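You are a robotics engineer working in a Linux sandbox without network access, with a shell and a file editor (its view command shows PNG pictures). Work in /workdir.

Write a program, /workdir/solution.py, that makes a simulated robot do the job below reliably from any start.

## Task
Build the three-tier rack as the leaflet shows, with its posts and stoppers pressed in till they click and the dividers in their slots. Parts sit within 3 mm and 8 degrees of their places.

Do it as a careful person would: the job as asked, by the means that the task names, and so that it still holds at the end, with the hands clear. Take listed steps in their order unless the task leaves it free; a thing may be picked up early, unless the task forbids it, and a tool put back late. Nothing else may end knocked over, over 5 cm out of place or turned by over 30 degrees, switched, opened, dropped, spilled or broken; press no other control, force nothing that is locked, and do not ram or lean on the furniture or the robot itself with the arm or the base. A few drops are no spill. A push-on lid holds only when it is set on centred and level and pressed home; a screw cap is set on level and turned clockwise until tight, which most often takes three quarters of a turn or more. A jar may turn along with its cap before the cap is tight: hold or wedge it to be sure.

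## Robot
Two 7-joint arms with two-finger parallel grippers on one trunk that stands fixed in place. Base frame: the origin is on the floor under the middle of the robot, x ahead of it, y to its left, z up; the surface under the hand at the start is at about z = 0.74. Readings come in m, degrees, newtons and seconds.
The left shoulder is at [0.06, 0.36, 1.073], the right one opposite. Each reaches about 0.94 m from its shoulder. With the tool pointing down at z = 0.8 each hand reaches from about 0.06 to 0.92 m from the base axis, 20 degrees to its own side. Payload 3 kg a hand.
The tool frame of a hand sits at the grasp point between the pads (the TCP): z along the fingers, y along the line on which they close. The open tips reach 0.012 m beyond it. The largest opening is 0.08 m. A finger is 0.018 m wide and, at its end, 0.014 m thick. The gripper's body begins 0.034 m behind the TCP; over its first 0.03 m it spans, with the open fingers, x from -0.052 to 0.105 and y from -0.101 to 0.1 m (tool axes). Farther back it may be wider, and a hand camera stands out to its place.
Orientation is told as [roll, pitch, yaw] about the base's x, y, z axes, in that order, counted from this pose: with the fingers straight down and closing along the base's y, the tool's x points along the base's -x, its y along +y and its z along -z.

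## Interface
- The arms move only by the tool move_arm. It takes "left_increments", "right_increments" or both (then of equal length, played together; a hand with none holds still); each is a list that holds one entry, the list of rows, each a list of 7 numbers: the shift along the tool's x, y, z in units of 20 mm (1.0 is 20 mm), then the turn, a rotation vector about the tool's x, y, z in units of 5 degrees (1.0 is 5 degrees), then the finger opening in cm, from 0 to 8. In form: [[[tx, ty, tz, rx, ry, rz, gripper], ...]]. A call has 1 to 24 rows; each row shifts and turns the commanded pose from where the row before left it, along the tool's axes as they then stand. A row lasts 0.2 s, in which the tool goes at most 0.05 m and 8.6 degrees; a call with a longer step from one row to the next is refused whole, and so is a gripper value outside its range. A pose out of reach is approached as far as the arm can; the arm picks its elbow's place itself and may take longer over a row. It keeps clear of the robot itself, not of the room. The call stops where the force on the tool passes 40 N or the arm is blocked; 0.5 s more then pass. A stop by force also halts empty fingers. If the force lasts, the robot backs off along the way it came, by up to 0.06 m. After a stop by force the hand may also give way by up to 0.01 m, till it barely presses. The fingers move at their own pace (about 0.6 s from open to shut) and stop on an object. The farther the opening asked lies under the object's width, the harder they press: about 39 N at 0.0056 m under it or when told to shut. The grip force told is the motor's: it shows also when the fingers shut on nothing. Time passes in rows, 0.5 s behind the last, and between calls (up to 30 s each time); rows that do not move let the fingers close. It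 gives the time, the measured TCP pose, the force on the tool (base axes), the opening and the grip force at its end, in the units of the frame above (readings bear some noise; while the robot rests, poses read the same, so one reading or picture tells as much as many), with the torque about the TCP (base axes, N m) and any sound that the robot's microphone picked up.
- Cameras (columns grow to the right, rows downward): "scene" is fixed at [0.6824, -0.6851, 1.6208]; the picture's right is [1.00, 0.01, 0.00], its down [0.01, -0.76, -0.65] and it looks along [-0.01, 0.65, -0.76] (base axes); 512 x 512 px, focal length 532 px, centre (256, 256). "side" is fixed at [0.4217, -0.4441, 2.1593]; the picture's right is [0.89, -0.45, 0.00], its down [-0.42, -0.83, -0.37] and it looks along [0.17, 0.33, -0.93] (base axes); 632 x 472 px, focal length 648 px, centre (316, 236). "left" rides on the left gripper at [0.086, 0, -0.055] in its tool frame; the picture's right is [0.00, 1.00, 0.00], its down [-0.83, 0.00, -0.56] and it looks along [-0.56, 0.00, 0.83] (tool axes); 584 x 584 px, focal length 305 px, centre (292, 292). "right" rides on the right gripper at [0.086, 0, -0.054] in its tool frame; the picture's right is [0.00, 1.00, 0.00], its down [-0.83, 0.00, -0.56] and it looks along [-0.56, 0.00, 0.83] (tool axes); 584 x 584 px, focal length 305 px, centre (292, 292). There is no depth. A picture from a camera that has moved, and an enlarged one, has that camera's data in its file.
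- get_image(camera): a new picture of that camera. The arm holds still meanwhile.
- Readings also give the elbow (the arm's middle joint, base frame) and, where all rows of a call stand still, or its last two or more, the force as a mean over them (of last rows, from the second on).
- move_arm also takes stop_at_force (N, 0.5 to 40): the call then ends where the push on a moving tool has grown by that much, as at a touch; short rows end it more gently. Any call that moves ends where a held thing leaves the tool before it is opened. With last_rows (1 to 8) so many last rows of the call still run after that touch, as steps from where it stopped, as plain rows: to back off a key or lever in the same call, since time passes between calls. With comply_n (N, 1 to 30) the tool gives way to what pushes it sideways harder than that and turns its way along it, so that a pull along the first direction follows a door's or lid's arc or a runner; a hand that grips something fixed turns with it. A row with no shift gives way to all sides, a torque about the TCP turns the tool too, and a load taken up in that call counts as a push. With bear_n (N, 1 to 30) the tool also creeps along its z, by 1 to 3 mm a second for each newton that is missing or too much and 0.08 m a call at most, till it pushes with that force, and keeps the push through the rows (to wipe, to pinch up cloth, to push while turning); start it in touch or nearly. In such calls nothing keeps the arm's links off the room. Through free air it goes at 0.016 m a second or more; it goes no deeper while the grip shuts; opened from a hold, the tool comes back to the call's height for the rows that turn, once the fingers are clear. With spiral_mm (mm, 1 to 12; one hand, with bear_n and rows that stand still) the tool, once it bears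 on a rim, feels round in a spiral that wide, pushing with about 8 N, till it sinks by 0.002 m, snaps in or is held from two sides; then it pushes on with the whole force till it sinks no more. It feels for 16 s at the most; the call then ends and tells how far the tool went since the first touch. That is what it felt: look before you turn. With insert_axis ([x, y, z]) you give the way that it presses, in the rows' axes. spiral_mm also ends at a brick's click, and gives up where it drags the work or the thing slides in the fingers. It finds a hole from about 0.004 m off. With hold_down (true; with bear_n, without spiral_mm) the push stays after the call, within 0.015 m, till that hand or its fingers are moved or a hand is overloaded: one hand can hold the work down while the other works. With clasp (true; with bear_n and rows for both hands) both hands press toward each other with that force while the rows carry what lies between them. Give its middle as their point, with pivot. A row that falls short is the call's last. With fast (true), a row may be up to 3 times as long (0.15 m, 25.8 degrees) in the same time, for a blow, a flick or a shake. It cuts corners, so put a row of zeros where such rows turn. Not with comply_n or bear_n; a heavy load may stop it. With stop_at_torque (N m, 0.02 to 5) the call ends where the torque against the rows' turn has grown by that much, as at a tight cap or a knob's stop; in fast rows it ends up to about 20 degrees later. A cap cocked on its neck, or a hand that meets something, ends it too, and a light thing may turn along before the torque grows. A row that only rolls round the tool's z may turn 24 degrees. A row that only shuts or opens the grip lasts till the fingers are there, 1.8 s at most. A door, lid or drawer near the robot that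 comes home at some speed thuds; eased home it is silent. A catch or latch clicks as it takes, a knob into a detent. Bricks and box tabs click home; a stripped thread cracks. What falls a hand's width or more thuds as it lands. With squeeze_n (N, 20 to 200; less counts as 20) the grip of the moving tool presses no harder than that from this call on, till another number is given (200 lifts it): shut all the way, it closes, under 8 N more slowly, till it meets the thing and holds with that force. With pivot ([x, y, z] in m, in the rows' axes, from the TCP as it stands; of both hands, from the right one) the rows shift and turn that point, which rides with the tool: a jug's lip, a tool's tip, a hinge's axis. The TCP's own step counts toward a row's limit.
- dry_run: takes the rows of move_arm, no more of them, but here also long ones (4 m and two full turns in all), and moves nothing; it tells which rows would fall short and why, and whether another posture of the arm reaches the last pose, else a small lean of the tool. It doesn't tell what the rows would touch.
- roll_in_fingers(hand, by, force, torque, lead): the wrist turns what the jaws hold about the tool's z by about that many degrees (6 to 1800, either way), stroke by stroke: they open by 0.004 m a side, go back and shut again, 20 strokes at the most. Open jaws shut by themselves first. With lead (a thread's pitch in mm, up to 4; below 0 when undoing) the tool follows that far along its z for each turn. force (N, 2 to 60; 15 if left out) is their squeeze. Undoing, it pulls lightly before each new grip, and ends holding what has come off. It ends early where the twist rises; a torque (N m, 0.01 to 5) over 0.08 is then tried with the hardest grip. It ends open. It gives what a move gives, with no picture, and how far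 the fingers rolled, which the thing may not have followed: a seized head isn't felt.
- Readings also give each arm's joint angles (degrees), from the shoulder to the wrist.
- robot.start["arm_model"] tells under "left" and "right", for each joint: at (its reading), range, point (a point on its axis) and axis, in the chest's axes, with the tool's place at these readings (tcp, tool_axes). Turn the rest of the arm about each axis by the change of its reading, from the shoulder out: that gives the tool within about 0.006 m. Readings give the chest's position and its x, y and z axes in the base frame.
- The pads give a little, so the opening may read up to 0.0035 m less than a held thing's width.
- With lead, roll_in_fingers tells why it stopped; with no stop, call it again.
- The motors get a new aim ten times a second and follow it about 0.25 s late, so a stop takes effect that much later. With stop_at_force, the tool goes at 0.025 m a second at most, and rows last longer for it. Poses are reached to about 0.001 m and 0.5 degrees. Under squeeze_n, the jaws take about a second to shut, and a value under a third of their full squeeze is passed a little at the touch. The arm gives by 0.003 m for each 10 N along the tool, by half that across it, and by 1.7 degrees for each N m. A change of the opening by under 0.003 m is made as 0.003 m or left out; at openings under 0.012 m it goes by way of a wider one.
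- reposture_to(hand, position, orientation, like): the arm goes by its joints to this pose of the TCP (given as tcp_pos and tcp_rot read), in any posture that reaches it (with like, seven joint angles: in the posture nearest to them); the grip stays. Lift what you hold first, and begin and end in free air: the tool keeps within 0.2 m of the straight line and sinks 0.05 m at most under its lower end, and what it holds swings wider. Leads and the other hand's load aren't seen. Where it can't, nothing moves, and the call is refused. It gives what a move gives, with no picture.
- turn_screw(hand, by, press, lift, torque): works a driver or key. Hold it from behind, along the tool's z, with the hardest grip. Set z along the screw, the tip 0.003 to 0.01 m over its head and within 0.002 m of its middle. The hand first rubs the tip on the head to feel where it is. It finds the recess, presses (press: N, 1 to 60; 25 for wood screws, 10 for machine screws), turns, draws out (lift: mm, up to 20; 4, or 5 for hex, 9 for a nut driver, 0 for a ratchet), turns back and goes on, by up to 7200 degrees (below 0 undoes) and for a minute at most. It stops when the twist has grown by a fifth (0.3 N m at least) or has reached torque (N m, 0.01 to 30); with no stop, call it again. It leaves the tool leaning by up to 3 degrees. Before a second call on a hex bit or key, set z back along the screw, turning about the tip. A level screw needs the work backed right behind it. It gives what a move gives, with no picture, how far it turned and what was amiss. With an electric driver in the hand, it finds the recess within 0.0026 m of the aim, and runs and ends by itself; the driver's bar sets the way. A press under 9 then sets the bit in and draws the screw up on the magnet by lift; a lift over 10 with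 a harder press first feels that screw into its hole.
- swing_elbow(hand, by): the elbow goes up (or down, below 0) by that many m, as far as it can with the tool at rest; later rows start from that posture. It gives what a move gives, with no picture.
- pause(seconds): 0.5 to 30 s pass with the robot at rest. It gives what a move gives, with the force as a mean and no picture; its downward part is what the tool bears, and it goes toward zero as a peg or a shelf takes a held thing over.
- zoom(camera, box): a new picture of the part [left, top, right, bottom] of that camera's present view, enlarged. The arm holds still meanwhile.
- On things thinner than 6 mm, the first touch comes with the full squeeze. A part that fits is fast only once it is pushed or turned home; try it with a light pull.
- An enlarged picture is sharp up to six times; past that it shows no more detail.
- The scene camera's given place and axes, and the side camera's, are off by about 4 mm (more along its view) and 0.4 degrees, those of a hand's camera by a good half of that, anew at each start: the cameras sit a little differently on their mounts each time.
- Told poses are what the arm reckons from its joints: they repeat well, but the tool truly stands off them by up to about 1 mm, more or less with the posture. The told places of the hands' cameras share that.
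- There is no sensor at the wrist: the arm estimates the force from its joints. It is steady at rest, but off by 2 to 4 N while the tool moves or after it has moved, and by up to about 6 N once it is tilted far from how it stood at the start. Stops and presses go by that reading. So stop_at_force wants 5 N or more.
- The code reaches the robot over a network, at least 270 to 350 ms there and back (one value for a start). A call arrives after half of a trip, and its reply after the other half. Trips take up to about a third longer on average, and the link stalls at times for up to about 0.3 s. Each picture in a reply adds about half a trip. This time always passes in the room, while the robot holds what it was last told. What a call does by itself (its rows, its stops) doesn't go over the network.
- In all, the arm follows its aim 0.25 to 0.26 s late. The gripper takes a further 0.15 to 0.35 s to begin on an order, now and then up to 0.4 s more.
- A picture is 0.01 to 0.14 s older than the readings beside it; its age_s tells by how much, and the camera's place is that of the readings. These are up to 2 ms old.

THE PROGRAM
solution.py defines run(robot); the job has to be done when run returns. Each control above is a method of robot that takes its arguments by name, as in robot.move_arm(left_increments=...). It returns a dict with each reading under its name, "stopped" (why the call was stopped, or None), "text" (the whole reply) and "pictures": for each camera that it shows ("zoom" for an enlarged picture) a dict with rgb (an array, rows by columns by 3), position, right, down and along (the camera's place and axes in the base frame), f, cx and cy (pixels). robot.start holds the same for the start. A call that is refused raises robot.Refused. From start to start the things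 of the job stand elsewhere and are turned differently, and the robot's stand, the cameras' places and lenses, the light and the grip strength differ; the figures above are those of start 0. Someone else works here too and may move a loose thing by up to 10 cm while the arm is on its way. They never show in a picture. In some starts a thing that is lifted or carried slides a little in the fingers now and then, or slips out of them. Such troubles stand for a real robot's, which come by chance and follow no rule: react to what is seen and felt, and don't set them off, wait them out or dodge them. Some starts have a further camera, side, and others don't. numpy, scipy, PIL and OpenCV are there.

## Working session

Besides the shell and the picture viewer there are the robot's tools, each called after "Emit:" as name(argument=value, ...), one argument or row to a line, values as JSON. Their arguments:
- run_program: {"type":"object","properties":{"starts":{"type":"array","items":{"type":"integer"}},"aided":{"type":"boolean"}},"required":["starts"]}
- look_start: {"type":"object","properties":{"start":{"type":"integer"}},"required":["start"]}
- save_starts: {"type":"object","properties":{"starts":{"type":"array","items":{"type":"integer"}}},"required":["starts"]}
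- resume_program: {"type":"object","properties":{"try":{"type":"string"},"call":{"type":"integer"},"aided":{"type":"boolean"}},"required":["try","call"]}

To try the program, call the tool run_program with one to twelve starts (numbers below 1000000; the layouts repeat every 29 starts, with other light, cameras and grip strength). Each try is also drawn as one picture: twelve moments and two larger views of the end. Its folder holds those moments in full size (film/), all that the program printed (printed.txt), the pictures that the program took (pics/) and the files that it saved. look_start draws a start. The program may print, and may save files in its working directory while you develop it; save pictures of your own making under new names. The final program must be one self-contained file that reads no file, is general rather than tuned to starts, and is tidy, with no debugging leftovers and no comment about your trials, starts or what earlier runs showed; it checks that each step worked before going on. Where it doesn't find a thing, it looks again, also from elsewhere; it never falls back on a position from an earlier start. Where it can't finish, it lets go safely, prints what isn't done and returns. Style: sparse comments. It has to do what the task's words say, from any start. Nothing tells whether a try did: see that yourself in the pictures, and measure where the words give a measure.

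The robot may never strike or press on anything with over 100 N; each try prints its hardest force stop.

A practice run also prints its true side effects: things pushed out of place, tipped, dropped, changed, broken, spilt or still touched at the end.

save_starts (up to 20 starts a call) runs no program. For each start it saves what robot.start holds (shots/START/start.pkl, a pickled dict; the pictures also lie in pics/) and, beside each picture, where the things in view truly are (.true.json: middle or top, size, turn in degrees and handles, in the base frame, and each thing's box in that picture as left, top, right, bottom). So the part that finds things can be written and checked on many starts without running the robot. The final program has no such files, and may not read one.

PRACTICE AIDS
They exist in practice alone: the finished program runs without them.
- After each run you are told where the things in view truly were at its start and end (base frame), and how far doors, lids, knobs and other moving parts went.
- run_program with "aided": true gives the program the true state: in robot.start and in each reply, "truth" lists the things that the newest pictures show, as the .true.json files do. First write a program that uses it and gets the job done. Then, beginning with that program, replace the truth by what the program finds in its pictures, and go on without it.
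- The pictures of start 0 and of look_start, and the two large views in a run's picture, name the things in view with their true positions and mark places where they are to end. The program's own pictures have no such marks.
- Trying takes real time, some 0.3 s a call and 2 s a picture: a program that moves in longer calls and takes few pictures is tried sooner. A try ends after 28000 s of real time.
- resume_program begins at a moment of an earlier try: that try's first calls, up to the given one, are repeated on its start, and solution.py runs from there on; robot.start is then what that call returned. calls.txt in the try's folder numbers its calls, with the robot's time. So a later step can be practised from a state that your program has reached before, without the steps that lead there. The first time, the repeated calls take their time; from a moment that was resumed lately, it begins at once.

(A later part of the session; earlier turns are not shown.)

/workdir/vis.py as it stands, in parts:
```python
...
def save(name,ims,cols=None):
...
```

```bash
cd /workdir; ls runs/016_start75 | head -80; grep -v '^      t' runs/016_start75/log.txt | tail -90 | cut -c1-220
```

```text
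calls.txt
film
film.png
insp012.pkl
insp018.pkl
insp021.pkl
insp024.pkl
insp026.pkl
insp028.pkl
insp030.pkl
insp032.pkl
insp035.pkl
insp037.pkl
insp039.pkl
insp041.pkl
insp043.pkl
insp046.pkl
job0085.pkl
job0478.pkl
job0519.pkl
job0566.pkl
job0611.pkl
job0655.pkl
job0697.pkl
job0740.pkl
job0788.pkl
job0825.pkl
job0859.pkl
job0895.pkl
job0934.pkl
job0967.pkl
log.txt
pics
printed.txt
search000_1.pkl
search006_1.pkl
search009_1.pkl
search048_1.pkl
solution.py
v001_search.jpg
v002_at_stopper.jpg
v003_at_stopper.jpg
v004_at_stopper.jpg
v005_at_stopper.jpg
v006_at_stopper.jpg
v007_search.jpg
v008_at_stopper.jpg
v009_at_stopper.jpg
v010_search.jpg
v011_at_divider.jpg
v012_insp_divider.jpg
v013_at_divider.jpg
v014_review.jpg
v015_at_stopper.jpg
v016_at_stopper.jpg
v017_at_divider.jpg
v018_insp_divider.jpg
v019_done_divider.jpg
v020_at_divider.jpg
v021_insp_divider.jpg
v022_done_divider.jpg
v023_at_post.jpg
v024_insp_post.jpg
v025_at_post.jpg
v026_insp_post.jpg
v027_at_post.jpg
v028_insp_post.jpg
v029_at_post.jpg
v030_insp_post.jpg
v031_at_tray.jpg
v032_insp_tray.jpg
v033_done_tray.jpg
v034_at_post.jpg
v035_insp_post.jpg
v036_at_post.jpg
v037_insp_post.jpg
v038_at_post.jpg
v039_insp_post.jpg
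v040_at_post.jpg
v041_insp_post.jpg
   down to 1.1 mm, aside [-0.7, -0.0]
   pressed to -0.2 mm, clicked True
STEP post pink [0.7439 0.0948 0.8801]
pick white post at [0.6489 0.2506 0.7965] left cost 4.50 (0.6489 0.2506 0.8200 -45.0 0.0 0.0)
   confirm white post 0.91 moved [0.3, 0.2, 0.1] lean 0 turn -0.0
   picture v038_at_post
   grip (0.6492 0.2507 0.8201 -45.0 0.0 0.0) 0.032 cost 0.12
   aim (0.7441 0.0947 0.9495 -38.8 -0.0 0.0) 0.1
   watch 38 cost 2.24 (0.6444 -0.0776 1.0289 60.0 0.0 -36.0)
   inspect [('white post', 173, 0.96), ('pink tray', 424, 0.95)] held [0.2, -0.1, 0.0, 0.1, -0.1, 0.7] tier [0.5, -0.2, -0.0, 0.0, 0.0, -0.1] drift [-0.5, 0.3, 0.1, 0.1, -0.0, -0.0] [0.1, 0.6, 0.9, 0.1, 0.0, 0.0]
   picture v039_insp_post
   down to 1.3 mm, aside [0.3, -0.5]
   pressed to 0.0 mm, clicked True
STEP post pink [0.6066 0.0795 0.8801]
pick white post at [0.6494 0.1986 0.7965] left cost 4.42 (0.6494 0.1986 0.8200 -60.0 0.0 0.0)
   confirm white post 0.90 moved [0.4, 0.1, 0.2] lean 0 turn 0.0
   picture v040_at_post
   grip (0.6498 0.1987 0.8203 -60.0 0.0 0.0) 0.032 cost 0.44
   aim (0.6065 0.0798 0.9495 -53.9 -0.0 0.0) 0.0
   watch 50 cost 3.20 (0.5611 -0.0906 1.0618 75.0 0.0 -26.0)
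   inspect [('white post', 166, 0.95), ('pink tray', 349, 0.93)] held [-0.3, -0.0, 0.4, 0.0, -0.4, -0.0] tier [0.2, 0.3, 0.0, -0.0, 0.0, 0.1] drift [-0.4, 0.2, 0.7, -0.1, 0.1, 0.0] [0.2, -0.1, 0.9, -0.0, -0.1, -0.1]
   picture v041_insp_post
   down to 1.1 mm, aside [-0.5, 0.0]
   pressed to 0.1 mm, clicked True
STEP tray pink [ 0.6861 -0.0118  0.9591]
pick teal tray at [ 0.843  -0.3839  0.7684] right cost 0.41 (0.8272 -0.3245 0.7784 14.9 0.0 -12.0)
   confirm teal tray 0.91 moved [-0.1, 0.3, 0.5] lean 0 turn -0.1
   picture v042_at_tray
   grip (0.8272 -0.3242 0.7789 14.8 0.0 -12.0) 0.022 cost 0.43
   aim (0.6249 -0.0182 0.9891 96.2 0.0 -12.0) 0.3
   watch 195 cost 4.09 (0.5125 0.1597 1.1785 -45.0 0.0 -26.0)
   inspect [('teal tray', 343, 0.95), ('pink tray', 258, 0.95)] held [0.5, -0.1, -0.0, -0.2, 0.1, 0.0] tier [-0.3, -0.8, -0.0, -0.0, 0.0, -0.1] drift [-0.0, 0.4, -0.1, 0.1, -0.1, -0.0] [-0.4, -0.1, -0.1, -0.0, 0.0, 0.1]
   picture v043_insp_tray
   down to -0.2 mm, aside [0.1, 0.0]
   seated teal tray 404 0.98 [0.2, 0.3, 0.3, -0.0, -0.1, -0.1]
   picture v044_done_tray
STEP divider teal [ 0.6885 -0.0424  0.9631]
pick yellow divider at [ 0.6366 -0.3467  0.7686] right cost 0.09 (0.6366 -0.3467 0.7806 0.7 0.0 -0.0)
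   confirm yellow divider 0.94 moved [0.4, 0.1, 0.2] lean 0 turn -0.1
   picture v045_at_divider
   grip (0.6370 -0.3467 0.7808 0.5 0.0 -0.0) 0.020 cost 0.11
   aim (0.6888 -0.0424 0.9955 6.1 0.0 0.0) 0.1
   watch 164 cost 2.24 (0.6870 0.1553 1.1339 -90.0 0.0 -36.0)
   inspect [('yellow divider', 266, 0.95), ('teal tray', 671, 0.98)] held [0.2, -0.1, -0.7, 0.1, 0.0, 0.2] tier [0.3, 0.1, 0.0, -0.0, -0.0, -0.2] drift [0.3, 0.4, 0.5, 0.1, -0.1, 0.1] [-0.6, -0.5, -0.1, -0.1, 0.1, 0.0]
   picture v046_insp_divider
   down to 0.5 mm, aside [0.2, 0.3]
   seated yellow divider 83 0.94 [0.2, -0.3, 0.4, 0.1, 0.0, 0.0]
   picture v047_done_divider
STEP divider teal [0.6819 0.0196 0.9631]
pick yellow divider at [ 0.6373 -0.4024  0.7695] right cost 1.05 (0.6373 -0.4024 0.7815 0.8 -0.0 -0.0)
   confirm yellow divider 0.60 moved [-1.5, -0.4, 0.0] lean 0 turn -0.3
   picture v048_at_divider
   grip (0.6358 -0.4028 0.7816 0.5 -0.0 -0.0) 0.020 cost 1.11
   aim (0.6824 0.0197 0.9966 5.9 0.0 0.0) 0.2
TROUBLE the yellow divider slipped out
search [ 0.6612 -0.174 ] {'tray': 0, 'post': 0, 'divider': 1, 'stopper': 0}
   stray divider 2956 [ 0.6444 -0.1795  0.7716] [120.0, 56.0, 76.0] 0.91 [ 0.6479 -0.1757  0.7504] lean 85
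   picture v049_search
   found yellow divider [ 0.6479 -0.1757  0.7504] lean 85
STEP divider teal [0.6819 0.0196 0.9631]
TROUBLE no divider can be brought to its place
STEP divider teal [0.6819 0.0196 0.9631]
TROUBLE no divider can be brought to its place
   picture v050_review
   confirm lavender tray 0.86 moved [-0.2, -0.5, 0.1] lean 0 turn -0.0
   confirm yellow divider 0.81 moved [-0.1, 0.3, 0.5] lean 85 turn 0.0
   confirm white stopper 0.83 moved [-0.2, -0.5, 0.2] lean 89 turn 2.2
   confirm white stopper 0.89 moved [-0.7, 0.6, -1.7] lean 90 turn 1.1
   confirm white stopper 0.79 moved [0.2, -0.1, -0.4] lean 90 turn -0.3
   confirm white stopper 0.84 moved [0.2, 1.7, 0.1] lean 90 turn 1.3
STEP divider teal [0.6818 0.0192 0.9631]
TROUBLE no divider can be brought to its place
STEP divider teal [0.6818 0.0192 0.9631]
TROUBLE no divider can be brought to its place
STEP divider teal [0.6818 0.0192 0.9631]
TROUBLE no divider can be brought to its place
   picture v051_review
   confirm lavender tray 0.84 moved [-0.2, 0.1, 0.3] lean 0 turn 0.0
   confirm yellow divider 0.85 moved [-0.0, 0.1, 0.4] lean 85 turn -0.4
   confirm white stopper 0.82 moved [0.0, 0.2, 0.1] lean 89 turn -1.0
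   confirm white stopper 0.91 moved [-0.1, 0.2, 0.1] lean 90 turn -0.1
   confirm white stopper 0.84 moved [-0.2, -0.1, 0.7] lean 90 turn 0.2
   confirm white stopper 0.86 moved [-0.3, 0.2, 0.1] lean 90 turn -0.1
STEP divider teal [0.6816 0.0193 0.9635]
TROUBLE no divider can be brought to its place
STEP divider teal [0.6816 0.0193 0.9635]
TROUBLE no divider can be brought to its place
STEP divider teal [0.6816 0.0193 0.9635]
TROUBLE no divider can be brought to its place
GIVEUP no divider can be brought to its place
```

```bash
cd /workdir; cat dev.py; cat sub.py
```

```text
import json,glob,pickle,numpy as np,cv2
from PIL import Image
from vis import load,save
def src(*names,g=None):
    g=g if g is not None else {}
    for f in sorted(glob.glob('/workdir/src/*.py')):
        if not names or any(n in f for n in names): exec(compile(open(f).read(),f,'exec'),g)
    return g
def truth(s):
    th={}
    for f in glob.glob(f'/workdir/shots/{s%29}/pics/*.true.json'):
        for t in json.load(open(f))['things']: th[(t['name'],tuple(t['centre']))]=t
    return list(th.values())
def true_things(G,s):
    out=[]
    for t in truth(s):
        c=t['centre']; n=t['name']
        if 'tray' in n: out.append(G['Thing']('tray',n.split()[0],G['flat'](c[0],c[1],c[2]-.02,t['yaw'])))
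        if 'divider' in n: out.append(G['Thing']('divider','yellow',G['flat'](c[0],c[1],c[2]-.02,t['yaw']+90)))
        if 'post' in n: out.append(G['Thing']('post','white',G['flat'](c[0],c[1],c[2]-.0455)))
    return out
def mount(G,s,side):
    d=pickle.load(open(f'/workdir/shots/{s%29}/start.pkl','rb'))
    from scipy.spatial.transform import Rotation as Ro
    T=G['pose'](d[side+'_tcp_pos'],Ro.from_euler('xyz',d[side+'_tcp_rot'],degrees=True).as_matrix()@G['DOWN'])
    return G['inverse'](T)@G['camera_pose'](d['pictures'][side])
def survey_shots(G,s):
    eyes={k:G['Eye']() for k in('left','right')}; shots=[]
    for f in sorted(glob.glob(f'/workdir/runs/007_start{s}/pics/*.png')):
        if '/000_' in f: continue
        side='left' if 'left' in f else 'right'; p=load(f)
        T=G['camera_pose'](p)@G['inverse'](mount(G,s,side))
        sh=G['Shot'](p,eyes[side],[(T,G['fingers'](0.08)+G['PALM'][:1])]); sh.name=f.split('/')[-1]; shots.append(sh)
    return eyes,shots
def overlay(sh,things,scene,span=None,scale=1):
    im=cv2.resize(np.clip(sh.rgb,0,255).astype(np.uint8),None,fx=scale,fy=scale,interpolation=cv2.INTER_CUBIC)
    for t in things:
        P,px,n=sh.outline(t,scene)
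        if span: _,_,off,gr=sh.edges(t,scene,span)
        for i,q in enumerate(px):
            c=(0,255,0) if not span or np.isfinite(off[i]) else (255,0,0)
            cv2.circle(im,tuple(int(round((v*scale-.5)*8)) for v in q),6,c,-1,cv2.LINE_AA,3)
    return im
def sub(f,a,b):
    import glob
    f=glob.glob(f'/workdir/src/{f}*')[0]
    s=open(f).read(); assert s.count(a)==1,(f,s.count(a),a); open(f,'w').write(s.replace(a,b))
```

View /workdir/runs/016_start75/v049_search.jpg

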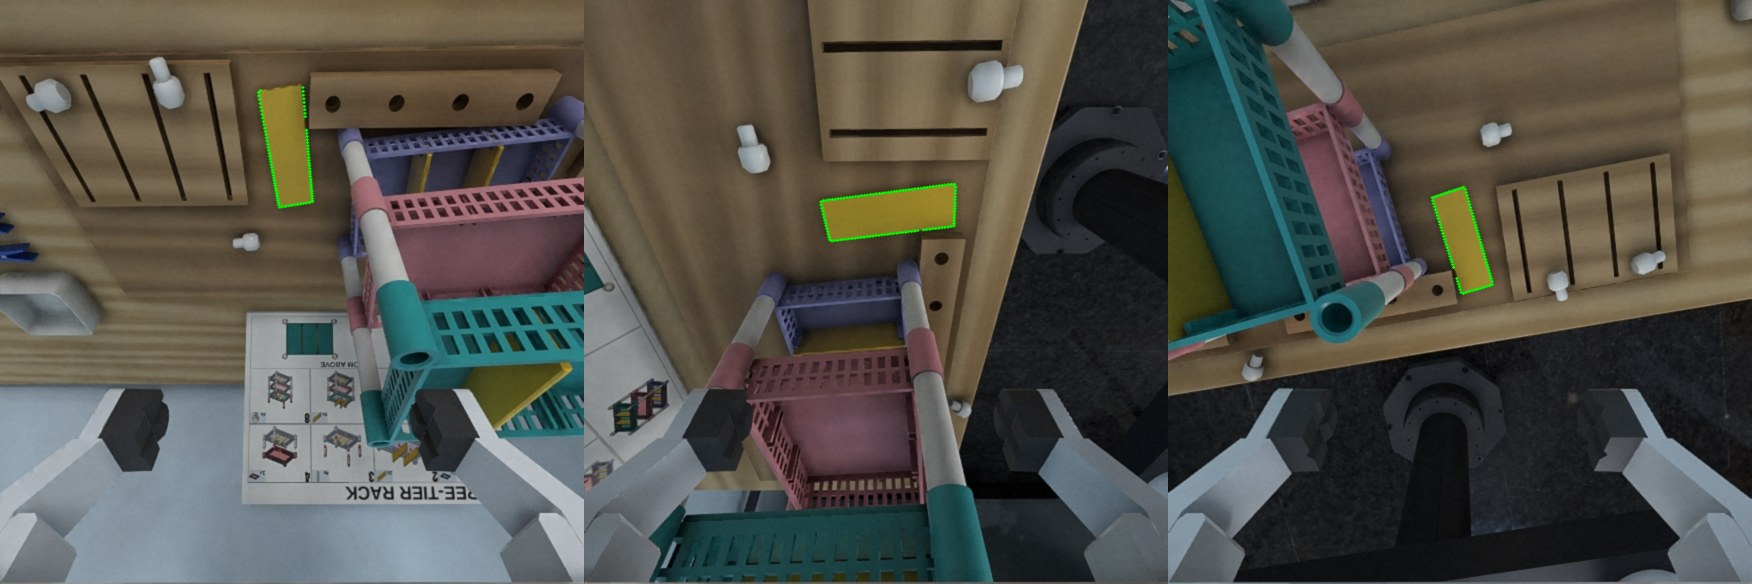

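```bash
cd /workdir; ls -d runs/*/ | wc -l; for f in runs/*/log.txt; do n=$(grep -c 'slipped out' $f); p=$(grep -c '^pick ' $f); echo "$(dirname $f | cut -d/ -f2) picks $p slips $n $(grep 'slipped out' $f | cut -d' ' -f4 | tr '\n' ' ')"; done | grep -v 'picks 0'
```

```text
58
009_start13 picks 3 slips 0 
009_start23 picks 8 slips 0 
010_start13 picks 10 slips 0 
010_start21 picks 4 slips 0 
010_start23 picks 9 slips 0 
011_start0 picks 14 slips 0 
011_start13 picks 17 slips 0 
011_start2 picks 24 slips 0 
011_start23 picks 20 slips 0 
011_start3 picks 22 slips 0 
011_start5 picks 26 slips 0 
015_start58 picks 20 slips 0 
015_start59 picks 12 slips 0 
015_start60 picks 24 slips 0 
015_start75 picks 17 slips 0 
015_start79 picks 18 slips 0 
015_start80 picks 20 slips 0 
016_start58 picks 22 slips 0 
016_start59 picks 23 slips 0 
016_start62 picks 26 slips 1 divider 
016_start75 picks 19 slips 2 stopper divider 
016_start79 picks 23 slips 0 
016_start86 picks 24 slips 1 stopper 
```

```bash
cd /workdir; grep -n -B8 -A42 'slipped out' runs/016_start62/log.txt | cut -c1-250 | grep -v ' elbow ' | head -90
```

```text
138-   picture v011_at_divider
139-   grip (0.6178 -0.2930 0.7814 0.6 -0.0 0.0) 0.020 cost 0.43
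140-      t243 r (0.6190 -0.2943 0.8231 0.6 0.3 0.0) err [0.3, -0.4, -0.1] [0.1, 0.2, -0.0] F [1.3, 0.9, 1.2] w 0.0202 q [12, 26, -5, 124, 5, 30, 2]   
141-      t244 r (0.6181 -0.2939 0.8229 0.6 0.3 0.0) err [0.3, -0.9, -0.5] [-0.0, 0.3, -0.0] F [1.7, 0.5, 0.7] w 0.0202 q [12, 26, -5, 124, 5, 30, 3]   
142-      t245 r (0.6180 -0.2933 0.8138 0.6 0.3 0.0) err [0.2, -0.3, -0.6] [-0.0, 0.3, -0.0] F [-0.1, 1.2, 1.3] w 0.0202 q [12, 27, -5, 124, 5, 29, 2]   
143-      t247 r (0.6186 -0.2930 0.7816 0.6 -0.2 0.2) err [0.8, -0.0, 0.2] [-0.0, -0.2, 0.2] F [0.1, 0.3, 2.6] w 0.0202 q [12, 32, -5, 123, 5, 26, 3] {'stop_at_force': 10}  
144-      t249 r (0.6184 -0.2931 0.7812 0.6 -0.2 0.2) err [0.3, -0.1, -0.3] [-0.0, -0.1, 0.1] F [0.3, 0.7, 2.3] w 0.004 q [12, 32, -5, 123, 5, 26, 3]   
145-      t251 r (0.6181 -0.2931 0.8110 0.6 -0.2 0.2) err [-0.1, -0.1, -0.4] [-0.0, -0.1, 0.1] F [1.1, -0.4, -0.5] w 0.0 q [12, 27, -5, 124, 4, 29, 3]   
146:TROUBLE the yellow divider slipped out
147-      t252 r (0.6181 -0.2932 0.8110 0.6 -0.2 0.2) err [-0.1, -0.2, -0.2] [-0.0, -0.1, 0.1] F [1.0, -0.4, -0.4] w 0.0202 q [12, 28, -5, 124, 4, 29, 3]   
148-      t254 r (0.6178 -0.2927 0.8510 0.6 -0.2 0.2) err [-0.3, 0.4, -0.2] [-0.0, -0.0, 0.0] F [0.6, 0.2, 1.0] w 0.0202 q [13, 22, -6, 125, 4, 33, 4]   
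149-search [ 0.6175 -0.2931] {'tray': 0, 'post': 0, 'divider': 1, 'stopper': 0}
150-      t256 r (0.5721 -0.2900 0.9489 0.2 -0.1 -15.2) err [0.1, 0.3, 0.1] [0.2, -0.1, -0.2] F [0.4, 0.7, -0.2] w 0.0799 q [16, 1, -8, 143, -5, 21, 12]   
151-      t261 r (0.6173 -0.3090 0.9599 90.3 0.0 0.2) err [-0.1, -0.5, 0.5] [0.3, 0.0, 0.2] F [0.2, 0.6, 1.3] w 0.0799 q [9, 10, -4, 123, 1, 47, -86]   
152-      t266 r (0.6000 -0.2734 0.9479 170.1 0.0 22.3) err [0.6, 0.0, 0.2] [0.1, 0.0, -0.2] F [-0.1, 1.2, 1.2] w 0.0799 q [8, 5, 0, 140, -26, 15, -138]   
153-   stray divider 468 [ 0.6166 -0.2941  0.7795] [124.0, 4.0, 36.0] 0.97 [ 0.6184 -0.2933  0.7684] lean 2
154-   picture v012_search
155-   found yellow divider [ 0.6184 -0.2933  0.7684] lean 2
156-STEP divider lavender [ 0.7346 -0.0187  0.7531]
157-pick yellow divider at [ 0.6184 -0.2933  0.7684] right cost 0.78 (0.6034 -0.2931 0.7803 0.4 -1.5 -0.3)
158-      t273 r (0.6032 -0.2904 0.8396 20.4 -1.3 1.1) err [0.3, 0.4, -0.2] [-0.1, 0.0, -0.2] F [0.1, 0.8, 1.9] w 0.05 q [24, 23, -15, 127, 8, 32, -18]   
159-      t275 r (0.6039 -0.2931 0.8246 0.6 -1.4 -0.2) err [0.5, 0.0, -0.7] [0.2, 0.1, 0.1] F [0.2, 0.6, 2.0] w 0.05 q [26, 25, -18, 127, 12, 29, -2]   
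161-   confirm yellow divider 0.95 moved [0.7, 0.1, 0.1] lean 2 turn 0.1
162-   picture v013_at_divider
163-   grip (0.6041 -0.2931 0.7804 0.5 -1.5 -0.3) 0.020 cost 1.01
164-      t279 r (0.6034 -0.2933 0.8218 0.5 -1.4 -0.5) err [-0.2, -0.2, -0.2] [0.0, 0.1, -0.2] F [-0.9, 0.3, 2.0] w 0.0198 q [7, 24, 0, 128, -3, 28, 9]   
165-      t280 r (0.6034 -0.2933 0.8218 0.5 -1.4 -0.5) err [-0.7, -0.2, -0.6] [-0.0, 0.1, -0.2] F [-0.9, 0.3, 1.9] w 0.0198 q [7, 24, 0, 128, -3, 28, 9]   
166-      t282 r (0.6042 -0.2926 0.8144 0.6 -1.8 0.0) err [0.1, 0.5, 1.0] [0.1, -0.3, 0.3] F [-0.6, 1.0, 1.6] w 0.0198 q [7, 25, 0, 127, -4, 28, 10]   
167-      t284 r (0.6046 -0.2927 0.7803 0.6 -1.8 0.1) err [0.5, 0.4, -0.1] [0.1, -0.3, 0.4] F [1.3, 0.3, 1.3] w 0.0198 q [8, 30, 0, 126, -4, 24, 10] {'stop_at_force': 10}  
168-      t286 r (0.6045 -0.2928 0.7801 0.6 -1.3 -0.1) err [0.2, 0.2, -0.2] [0.1, 0.3, 0.1] F [0.4, 0.7, 0.8] w 0.004 q [7, 30, 0, 126, -3, 24, 9]   
169-      t287 r (0.6043 -0.2931 0.8100 0.5 -1.3 0.0) err [-0.1, -0.2, -0.3] [-0.1, 0.2, 0.1] F [-0.7, 0.7, -1.7] w 0.004 q [7, 26, 0, 127, -3, 27, 9]   
170-   aim (0.7200 -0.0188 0.7849 0.5 -0.0 0.0) 0.2
171-      t292 l (0.5988 0.5710 1.1080 0.3 -0.2 -0.0) err [-1.2, 1.0, -2.0] [0.3, -0.2, -0.0] F [-0.1, -1.3, -1.5] w 0.0799 q [12, 5, -34, 108, 3, 68, -23]   
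173-      t298 r (0.7204 -0.0189 0.8401 0.4 -0.2 -0.4) err [0.4, -0.1, -0.8] [-0.1, -0.2, -0.4] F [0.1, 0.7, 0.5] w 0.004 q [25, 51, 3, 76, -4, 53, 29]   
174-   watch 164 cost 2.25 (0.7333 0.1789 0.9238 -90.0 0.0 -36.0)
175-      t302 l (0.7331 0.1788 0.9239 -90.0 0.2 -36.0) err [-0.2, -0.1, 0.1] [0.0, 0.2, -0.0] F [-0.5, 1.3, -1.9] w 0.0799 q [-13, 37, 25, 96, 28, 48, -102]   
177-   inspect [('yellow divider', 172, 0.97), ('lavender tray', 574, 0.97)] held [1.3, -0.0, -1.2, -0.0, 0.1, -0.1] tier [0.4, 0.4, -0.0, 0.0, 0.0, 0.0] drift [-0.5, 0.1, -0.1, 0.2, 0.0, -0.1] [0.0, -0.1, -0.8, -0.0, -0.1, -0.0]
178-   picture v014_insp_divider
179-      t307 r (0.7218 -0.0200 0.8244 0.4 -0.1 0.1) err [0.0, -0.9, -0.3] [0.0, -0.1, 0.2] F [-0.9, 0.5, 0.2] w 0.004 q [25, 53, 4, 75, -4, 53, 28]   
180-      t312 r (0.7222 -0.0190 0.7840 0.4 -0.1 -0.0) err [0.4, 0.1, 5.3] [0.0, -0.1, 0.1] F [0.8, 0.7, 1.7] w 0.004 q [25, 57, 3, 73, -4, 50, 29] {'stop_at_force': 7} stopped in row 19 (right hand): the force on the tool changed by as much as was a
181-   down to 0.3 mm, aside [0.4, 0.1]
182-      t313 r (0.7222 -0.0190 0.7839 0.4 -0.1 -0.0) err [0.0, 0.0, -0.1] [0.0, -0.0, 0.0] F [0.6, 0.6, 1.1] w 0.0202 q [25, 57, 3, 73, -4, 50, 29]   
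183-      t315 r (0.7212 -0.0196 0.8280 0.4 -0.1 0.1) err [-1.0, -0.6, -1.0] [0.0, 0.0, 0.1] F [1.0, -0.5, -0.2] w 0.0202 q [25, 52, 3, 75, -4, 53, 29]   
184-   seated yellow divider 16 0.94 [-0.2, -1.8, -0.8, 0.7, 0.2, -0.0]
185-   picture v015_done_divider
186-STEP post lavender [ 0.8052 -0.1484  0.7752]
187-pick white post at [0.5777 0.147  0.7967] right cost 5.60 (0.5777 0.1471 0.8202 45.0 0.0 -12.0)
188-      t325 l (0.5995 0.5704 1.1102 0.3 0.0 0.1) err [-0.5, 0.4, 0.2] [0.3, 0.0, 0.1] F [1.2, 0.5, -0.7] w 0.0799 q [8, 5, -30, 108, 2, 68, -23]   
```

```bash
cd /workdir; grep -v '^      t' runs/016_start75/log.txt | head -100 | cut -c1-200; grep -n -B5 -A1 'slipped out' runs/016_start75/log.txt runs/016_start86/log.txt | cut -c1-260
```

```text
bench {'tray': 3, 'post': 8, 'divider': 4, 'stopper': 3} kit [ 0.5967 -0.0531] leaflet [ 0.9294 -0.0417] doubts 3
    lavender tray [ 0.7024 -0.0241  0.7692] lean 0 head 87.7
    pink tray [0.8506 0.2755 0.769 ] lean 0 head 5.5
    teal tray [ 0.8429 -0.3837  0.7689] lean 0 head 14.9
    white stopper [ 0.7533 -0.2257  0.7601] lean 90 head -83.0
    white stopper [0.5838 0.0958 0.7602] lean 91 head 14.8
    white stopper [ 0.8584 -0.0146  0.7602] lean 90 head -2.6
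search [0.86  0.038] {'tray': 0, 'post': 0, 'divider': 0, 'stopper': 1}
   stray stopper 310 [0.8574 0.0308 0.7635] [24.0, 32.0, 40.0] 0.91 [0.8573 0.0268 0.7601] lean 91
   stray stopper 121 [ 0.768  -0.0268  0.7664] [0.0, 80.0, 36.0] 0.15 [ 0.76   -0.0258  0.7734] lean 63
   stray stopper 33 [0.7864 0.0674 0.7693] [12.0, 16.0, 40.0] 0.81 [0.7757 0.0718 0.7567] lean 1
   stray stopper 24 [0.6298 0.073  0.7895] [40.0, 12.0, 48.0] 0.34 [0.6381 0.0773 0.783 ] lean 114
   stray stopper 19 [0.724  0.072  0.7639] [48.0, 0.0, 8.0] 0.21 [0.7256 0.0617 0.7654] lean 62
   picture v001_search
   found white stopper [0.8573 0.0268 0.7601] lean 91
site 0.02 [] 0.1 [ 0.7024 -0.0241]
relay stopper 336 [1.1, 1.1, 1.2, 1.4, 1.4, 1.5, 1.5, 1.7] 8.9
pick white stopper at [ 0.8584 -0.0146  0.7602] right cost 8.95 (0.8584 -0.0146 0.7704 192.4 0.0 30.0)
   confirm white stopper 0.90 moved [-0.1, 0.3, -0.0] lean 90 turn 0.4
   picture v002_at_stopper
   grip (0.8534 -0.0154 0.7679 192.8 0.0 30.0) 0.029 cost 11.65
   aim (0.5301 0.1181 0.7596 160.0 0.0 30.0) 3.2
   confirm white stopper 0.82 moved [-1.0, 0.1, -0.9] lean 90 turn -13.6
   picture v003_at_stopper
relay stopper 336 [1.1, 1.1, 1.2, 1.4, 1.5, 1.5, 1.7, 1.7] 9.2
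pick white stopper at [0.8573 0.0268 0.7601] left cost 9.19 (0.8608 0.0327 0.7657 -164.0 0.0 38.0)
   confirm white stopper 0.88 moved [-1.5, 0.4, 0.5] lean 90 turn 2.5
   picture v004_at_stopper
   confirm white stopper 0.88 moved [-0.0, 0.1, -0.0] lean 89 turn 0.1
   picture v005_at_stopper
   confirm white stopper 0.89 moved [-0.0, -0.0, 0.1] lean 89 turn 0.0
   picture v006_at_stopper
   grip (0.8590 0.0333 0.7662 -161.4 0.0 38.0) 0.046 cost 8.27
   aim (0.5404 -0.1800 0.7617 70.0 -0.8 38.5) 13.1
TROUBLE the white stopper slipped out
search [ 0.7221 -0.0643] {'tray': 0, 'post': 0, 'divider': 0, 'stopper': 1}
   stray stopper 231 [0.8797 0.2342 0.836 ] [48.0, 72.0, 48.0] 0.27 [0.8694 0.2292 0.8342] lean 62
   stray stopper 151 [ 0.6586 -0.0095  0.7689] [20.0, 32.0, 36.0] 0.87 [ 0.6568 -0.0075  0.7636] lean 90
   stray stopper 94 [ 0.7669 -0.0589  0.7815] [8.0, 132.0, 24.0] 0.12 [ 0.7537 -0.0537  0.7838] lean 97
   stray stopper 53 [0.6903 0.071  0.7909] [124.0, 28.0, 12.0] 0.16 [0.6964 0.0638 0.7751] lean 123
   stray stopper 31 [ 0.6862 -0.12    0.7795] [72.0, 0.0, 16.0] 0.09 [ 0.6771 -0.1096  0.7762] lean 72
   picture v007_search
   found white stopper [ 0.6568 -0.0075  0.7636] lean 90
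site 0.02 [] 0.1 [ 0.7024 -0.0241]
relay stopper 336 [1.1, 1.1, 1.2, 1.4, 1.5, 1.5, 1.7, 1.7] 5.9
pick white stopper at [ 0.6568 -0.0075  0.7636] right cost 5.91 (0.6622 -0.0116 0.7683 5.5 0.0 0.0)
   confirm white stopper 0.68 moved [0.3, -0.1, 0.2] lean 90 turn -0.5
   picture v008_at_stopper
   grip (0.6625 -0.0118 0.7664 5.1 0.0 0.0) 0.040 cost 5.39
   aim (0.5907 -0.3707 0.7796 70.0 0.0 -0.0) 3.5
   confirm white stopper 0.44 moved [3.6, -5.3, -0.6] lean 91 turn 66.2
   picture v009_at_stopper
search [ 0.5848 -0.3732] {'tray': 0, 'post': 0, 'divider': 0, 'stopper': 1}
   stray stopper 961 [ 0.744 -0.529  0.792] [96.0, 136.0, 96.0] 0.21 [ 0.7367 -0.5161  0.8204] lean 45
   stray stopper 594 [ 0.4813 -0.3487  0.7802] [40.0, 108.0, 96.0] 0.10 [ 0.4885 -0.3458  0.7868] lean 8
   stray stopper 215 [ 0.5888 -0.3789  0.7764] [24.0, 32.0, 32.0] 0.91 [ 0.5885 -0.3761  0.7719] lean 91
   stray stopper 178 [ 0.6319 -0.5472  0.7628] [44.0, 104.0, 48.0] 0.28 [ 0.6341 -0.5438  0.7784] lean 90
   stray stopper 153 [ 0.6755 -0.5344  0.768 ] [44.0, 64.0, 52.0] 0.21 [ 0.6739 -0.5466  0.7546] lean 118
   picture v010_search
   found white stopper [ 0.5885 -0.3761  0.7719] lean 91
TROUBLE the white stopper is not where it was
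site 0.02 [] 0.1 [ 0.7024 -0.0241]
STEP divider lavender [ 0.7012 -0.0551  0.7532]
pick yellow divider at [ 0.6354 -0.2427  0.7693] right cost 0.11 (0.6354 -0.2427 0.7813 0.5 0.0 0.0)
   confirm yellow divider 0.95 moved [-0.6, -0.1, 0.1] lean 0 turn 0.0
   picture v011_at_divider
   grip (0.6348 -0.2427 0.7814 0.6 0.0 0.0) 0.020 cost 0.13
   aim (0.7010 -0.0551 0.7856 -2.3 -0.0 0.0) 0.1
   watch 164 cost 2.25 (0.6997 0.1426 0.9241 -90.0 0.0 -36.0)
   inspect [('yellow divider', 220, 0.98), ('lavender tray', 617, 0.11)] held [-0.9, -0.1, 0.8, 0.1, 0.4, -0.1] tier [2.3, 0.8, 0.0, -0.0, -0.0, -0.3] drift [0.1, 0.0, 0.9, 0.1, -0.3, -0.0] [-0.5, -0.
   picture v012_insp_divider
   rack moved [11.8, 16.5, -0.0, -0.0, -0.0, 8.6]
TROUBLE the lavender tray is not where it was
   aim (0.6347 -0.2427 0.7818 0.6 0.0 0.0) 0.0
   confirm yellow divider 0.95 moved [0.5, 0.5, 0.0] lean 0 turn 0.1
   picture v013_at_divider
   picture v014_review
   confirm lavender tray 0.93 moved [-0.3, 0.0, -0.1] lean 0 turn -0.0
   confirm pink tray 0.83 moved [-0.1, -0.1, -0.0] lean 0 turn 0.0
   confirm teal tray 0.88 moved [0.1, -0.2, -0.5] lean 0 turn 0.1
   confirm white post 0.91 moved [-0.1, -0.1, -0.1] lean 0 turn -0.0
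   confirm white post 0.87 moved [-0.0, 0.1, -0.1] lean 0 turn 0.0
   confirm white post 0.90 moved [0.1, 0.1, 0.0] lean 0 turn 0.0
   confirm white post 0.88 moved [-0.0, -0.1, -0.2] lean 0 turn -0.0
   confirm white post 0.90 moved [-0.1, 0.1, 0.0] lean 0 turn 0.0
   confirm white post 0.91 moved [-0.2, 0.2, -0.2] lean 0 turn 0.0
   confirm white post 0.86 moved [0.1, 0.1, -0.1] lean 0 turn -0.0
   confirm white post 0.85 moved [0.1, 0.1, 0.0] lean 0 turn 0.0
   confirm yellow divider 0.82 moved [0.5, -3.8, 0.3] lean 0 turn 0.1
   confirm yellow divider 0.92 moved [0.1, -0.1, -0.4] lean 0 turn 0.1
   confirm yellow divider 0.93 moved [-0.1, -0.2, 0.0] lean 0 turn 0.0
   confirm yellow divider 0.91 moved [0.2, -0.2, -0.3] lean 0 turn -0.2
   confirm white stopper 0.85 moved [4.2, 0.2, -0.1] lean 90 turn -1.0
   confirm white stopper 0.81 moved [0.8, -3.5, 0.2] lean 91 turn 0.5
   confirm white stopper 0.85 moved [-0.0, 0.1, -0.0] lean 90 turn 0.1
   confirm white stopper 0.87 moved [-0.1, 0.1, -0.4] lean 90 turn 0.1
site 0.0 [] 0.12 [ 0.686  -0.0116]
relay stopper 336 [1.1, 1.3, 1.4, 1.4, 1.4, 1.5, 1.6, 1.6] 7.5
pick white stopper at [0.5846 0.0923 0.7604] right cost 7.55 (0.5890 0.0987 0.7670 -74.7 0.0 12.0)
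   confirm white stopper 0.87 moved [0.0, -0.0, -0.0] lean 90 turn 0.6
runs/016_start75/log.txt-88-      t189 l (0.8589 0.0337 0.7666 -161.3 0.0 37.8) err [-0.1, 0.4, 0.4] [0.1, 0.0, -0.2] F [-0.3, -0.4, 0.1] w 0.046 q [25, 81, 0, 39, -42, 38, -107] {'stop_at_force': 10}  
runs/016_start75/log.txt-89-      t192 l (0.8589 0.0337 0.7662 -161.4 0.0 37.8) err [-0.1, 0.3, -0.1] [-0.0, 0.0, -0.1] F [-0.2, -0.1, 0.0] w 0.033 q [25, 82, 0, 39, -42, 38, -107]   
runs/016_start75/log.txt-90-      t193 l (0.8589 0.0335 0.7962 -161.4 0.0 37.9) err [-0.0, -0.0, -0.1] [-0.0, 0.0, 0.0] F [-0.9, 0.7, 0.9] w 0.033 q [25, 75, 0, 46, -43, 38, -106]   
runs/016_start75/log.txt-91-   aim (0.5404 -0.1800 0.7617 70.0 -0.8 38.5) 13.1
runs/016_start75/log.txt-92-      t198 l (0.7142 -0.0604 0.8219 -58.4 -0.3 -0.1) err [35.1, 26.6, -1.3] [-27.6, 0.2, -0.1] F [0.0, 0.3, 0.6] w 0.0086 q [29, 62, 6, 59, -5, 60, -24]  stopped in row 21 (left hand): the held thing left the tool; the commanded pos
runs/016_start75/log.txt:93:TROUBLE the white stopper slipped out
runs/016_start75/log.txt-94-      t200 l (0.7141 -0.0605 0.8219 -58.5 -0.4 -0.1) err [-0.1, -0.1, 0.0] [-0.1, -0.1, -0.0] F [0.5, 0.3, 0.5] w 0.0453 q [29, 62, 6, 59, -5, 60, -24]   
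--
runs/016_start75/log.txt-623-      t981 r (0.6362 -0.4033 0.8117 0.5 -0.1 -0.2) err [0.0, -2.9, -1.4] [-0.1, -0.3, -0.1] F [-1.6, -0.5, -1.7] w 0.0033 q [-4, 29, -1, 121, 0, 30, -5]   
runs/016_start75/log.txt-624-   aim (0.6824 0.0197 0.9966 5.9 0.0 0.0) 0.2
runs/016_start75/log.txt-625-      t986 l (0.5993 0.5700 1.1101 -0.2 0.1 0.0) err [-0.7, 0.0, 0.1] [-0.2, 0.1, 0.0] F [-0.9, -0.4, 0.7] w 0.0801 q [10, 4, -32, 108, 2, 68, -23]   
runs/016_start75/log.txt-626-      t988 l (0.5996 0.5704 1.1097 -0.3 0.2 -0.0) err [-0.2, 0.4, -0.3] [-0.2, 0.2, -0.0] F [-1.2, 0.4, -0.3] w 0.0801 q [-12, 4, -9, 108, 0, 68, -22] elbow  
runs/016_start75/log.txt-627-      t991 r (0.6616 -0.1740 1.0302 3.3 -0.1 0.1) err [-20.8, -193.7, -22.4] [-2.6, -0.1, 0.1] F [-0.3, -0.9, -0.3] w 0.0 q [12, 16, 6, 103, -2, 61, 15]  stopped in row 13 (right hand): the held thing left the tool; the commanded p
runs/016_start75/log.txt:628:TROUBLE the yellow divider slipped out
runs/016_start75/log.txt-629-      t992 r (0.6616 -0.1740 1.0302 3.4 0.0 0.1) err [0.0, 0.0, 0.0] [0.1, 0.1, -0.0] F [-0.4, -0.2, 0.4] w 0.02 q [12, 16, 6, 103, -2, 61, 15]   
--
runs/016_start86/log.txt-59-      t121 l (0.6829 0.2055 0.7953 -78.8 -0.2 30.4) err [-0.0, 0.2, 0.0] [-0.0, -0.1, 0.3] F [1.0, 0.9, -0.9] w 0.0328 q [29, 48, -11, 89, -20, 62, -46]   
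runs/016_start86/log.txt-60-   aim (0.6571 -0.1393 0.7818 70.0 0.5 29.8) 7.5
runs/016_start86/log.txt-61-      t126 r (0.5998 -0.5704 1.1101 0.2 0.0 0.0) err [-0.2, -0.4, 0.1] [0.2, 0.0, 0.0] F [-0.2, 0.0, 1.6] w 0.0801 q [-5, 4, -17, 108, 1, 68, -22]   
runs/016_start86/log.txt-62-      t127 r (0.5998 -0.5705 1.1100 0.1 0.0 0.1) err [-0.1, -0.4, -0.0] [0.0, 0.0, 0.1] F [-1.9, -0.2, 0.6] w 0.0801 q [-17, 4, -5, 108, 0, 68, -22] elbow  
runs/016_start86/log.txt-63-      t131 l (0.6701 0.0379 0.8003 -6.4 0.2 -0.1) err [9.4, 128.9, -25.2] [-55.6, -0.2, -13.4] F [2.1, -0.3, -0.1] w 0.0 q [37, 46, -11, 92, 11, 43, 15]  stopped in row 15 (left hand): the held thing left the tool; the commanded pos
runs/016_start86/log.txt:64:TROUBLE the white stopper slipped out
runs/016_start86/log.txt-65-      t133 l (0.6701 0.0381 0.8003 -6.5 0.2 -0.1) err [0.0, 0.2, 0.0] [-0.1, 0.0, -0.0] F [2.3, -0.1, 0.1] w 0.04 q [37, 46, -11, 92, 11, 43, 15]   
```

```bash
cd /workdir; python3 -c "
from PIL import Image
a=Image.open('runs/016_start75/v048_at_divider.jpg'); b=Image.open('runs/016_start75/v045_at_divider.jpg')
im=Image.new('RGB',(1168,584)); im.paste(a,(0,0)); im.paste(b,(584,0)); im.save('/tmp/a.jpg')"; sed -n 612,623p runs/016_start75/log.txt | cut -c1-200; grep -h -A12 'truly' runs/016_start75/printed.txt | head
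```

```text
STEP divider teal [0.6819 0.0196 0.9631]
pick yellow divider at [ 0.6373 -0.4024  0.7695] right cost 1.05 (0.6373 -0.4024 0.7815 0.8 -0.0 -0.0)
      t972 r (0.6383 -0.4032 0.8271 0.8 -0.2 -0.1) err [1.0, -0.8, 0.6] [0.0, -0.2, -0.1] F [-1.8, 0.4, 0.1] w 0.0499 q [-4, 27, -1, 121, 0, 32, -5]   
   confirm yellow divider 0.60 moved [-1.5, -0.4, 0.0] lean 0 turn -0.3
   picture v048_at_divider
   grip (0.6358 -0.4028 0.7816 0.5 -0.0 -0.0) 0.020 cost 1.11
      t974 r (0.6383 -0.4030 0.8247 0.8 -0.3 -0.1) err [0.6, -0.3, 1.0] [0.0, -0.2, -0.1] F [-2.2, 0.0, -0.5] w 0.02 q [-4, 28, -1, 121, 0, 32, -5]   
      t975 r (0.6363 -0.4028 0.8234 0.8 -0.3 -0.1) err [0.5, 0.0, -0.2] [0.3, -0.3, -0.1] F [-0.5, 1.1, 0.5] w 0.02 q [-3, 28, -1, 121, 0, 31, -5]   
      t976 r (0.6360 -0.4035 0.8151 0.3 -0.3 -0.2) err [0.2, -0.7, 0.5] [-0.2, -0.3, -0.2] F [-0.9, 0.4, 1.8] w 0.02 q [-3, 28, -1, 121, 0, 30, -5]   
      t978 r (0.6358 -0.4031 0.7824 0.3 -0.3 -0.2) err [-0.0, -0.3, 0.8] [-0.2, -0.3, -0.2] F [-1.3, 0.3, 1.1] w 0.02 q [-4, 33, -1, 120, 0, 27, -5] {'stop_at_force': 10}  
      t980 r (0.6362 -0.4004 0.7831 0.6 0.2 -0.1) err [0.4, 2.5, 1.2] [0.2, 0.3, -0.0] F [-0.5, 5.5, 2.5] w 0.0035 q [-4, 33, 0, 120, 1, 27, -5]   
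      t981 r (0.6362 -0.4033 0.8117 0.5 -0.1 -0.2) err [0.0, -2.9, -1.4] [-0.1, -0.3, -0.1] F [-1.6, -0.5, -1.7] w 0.0033 q [-4, 29, -1, 121, 0, 30, -5]   
```

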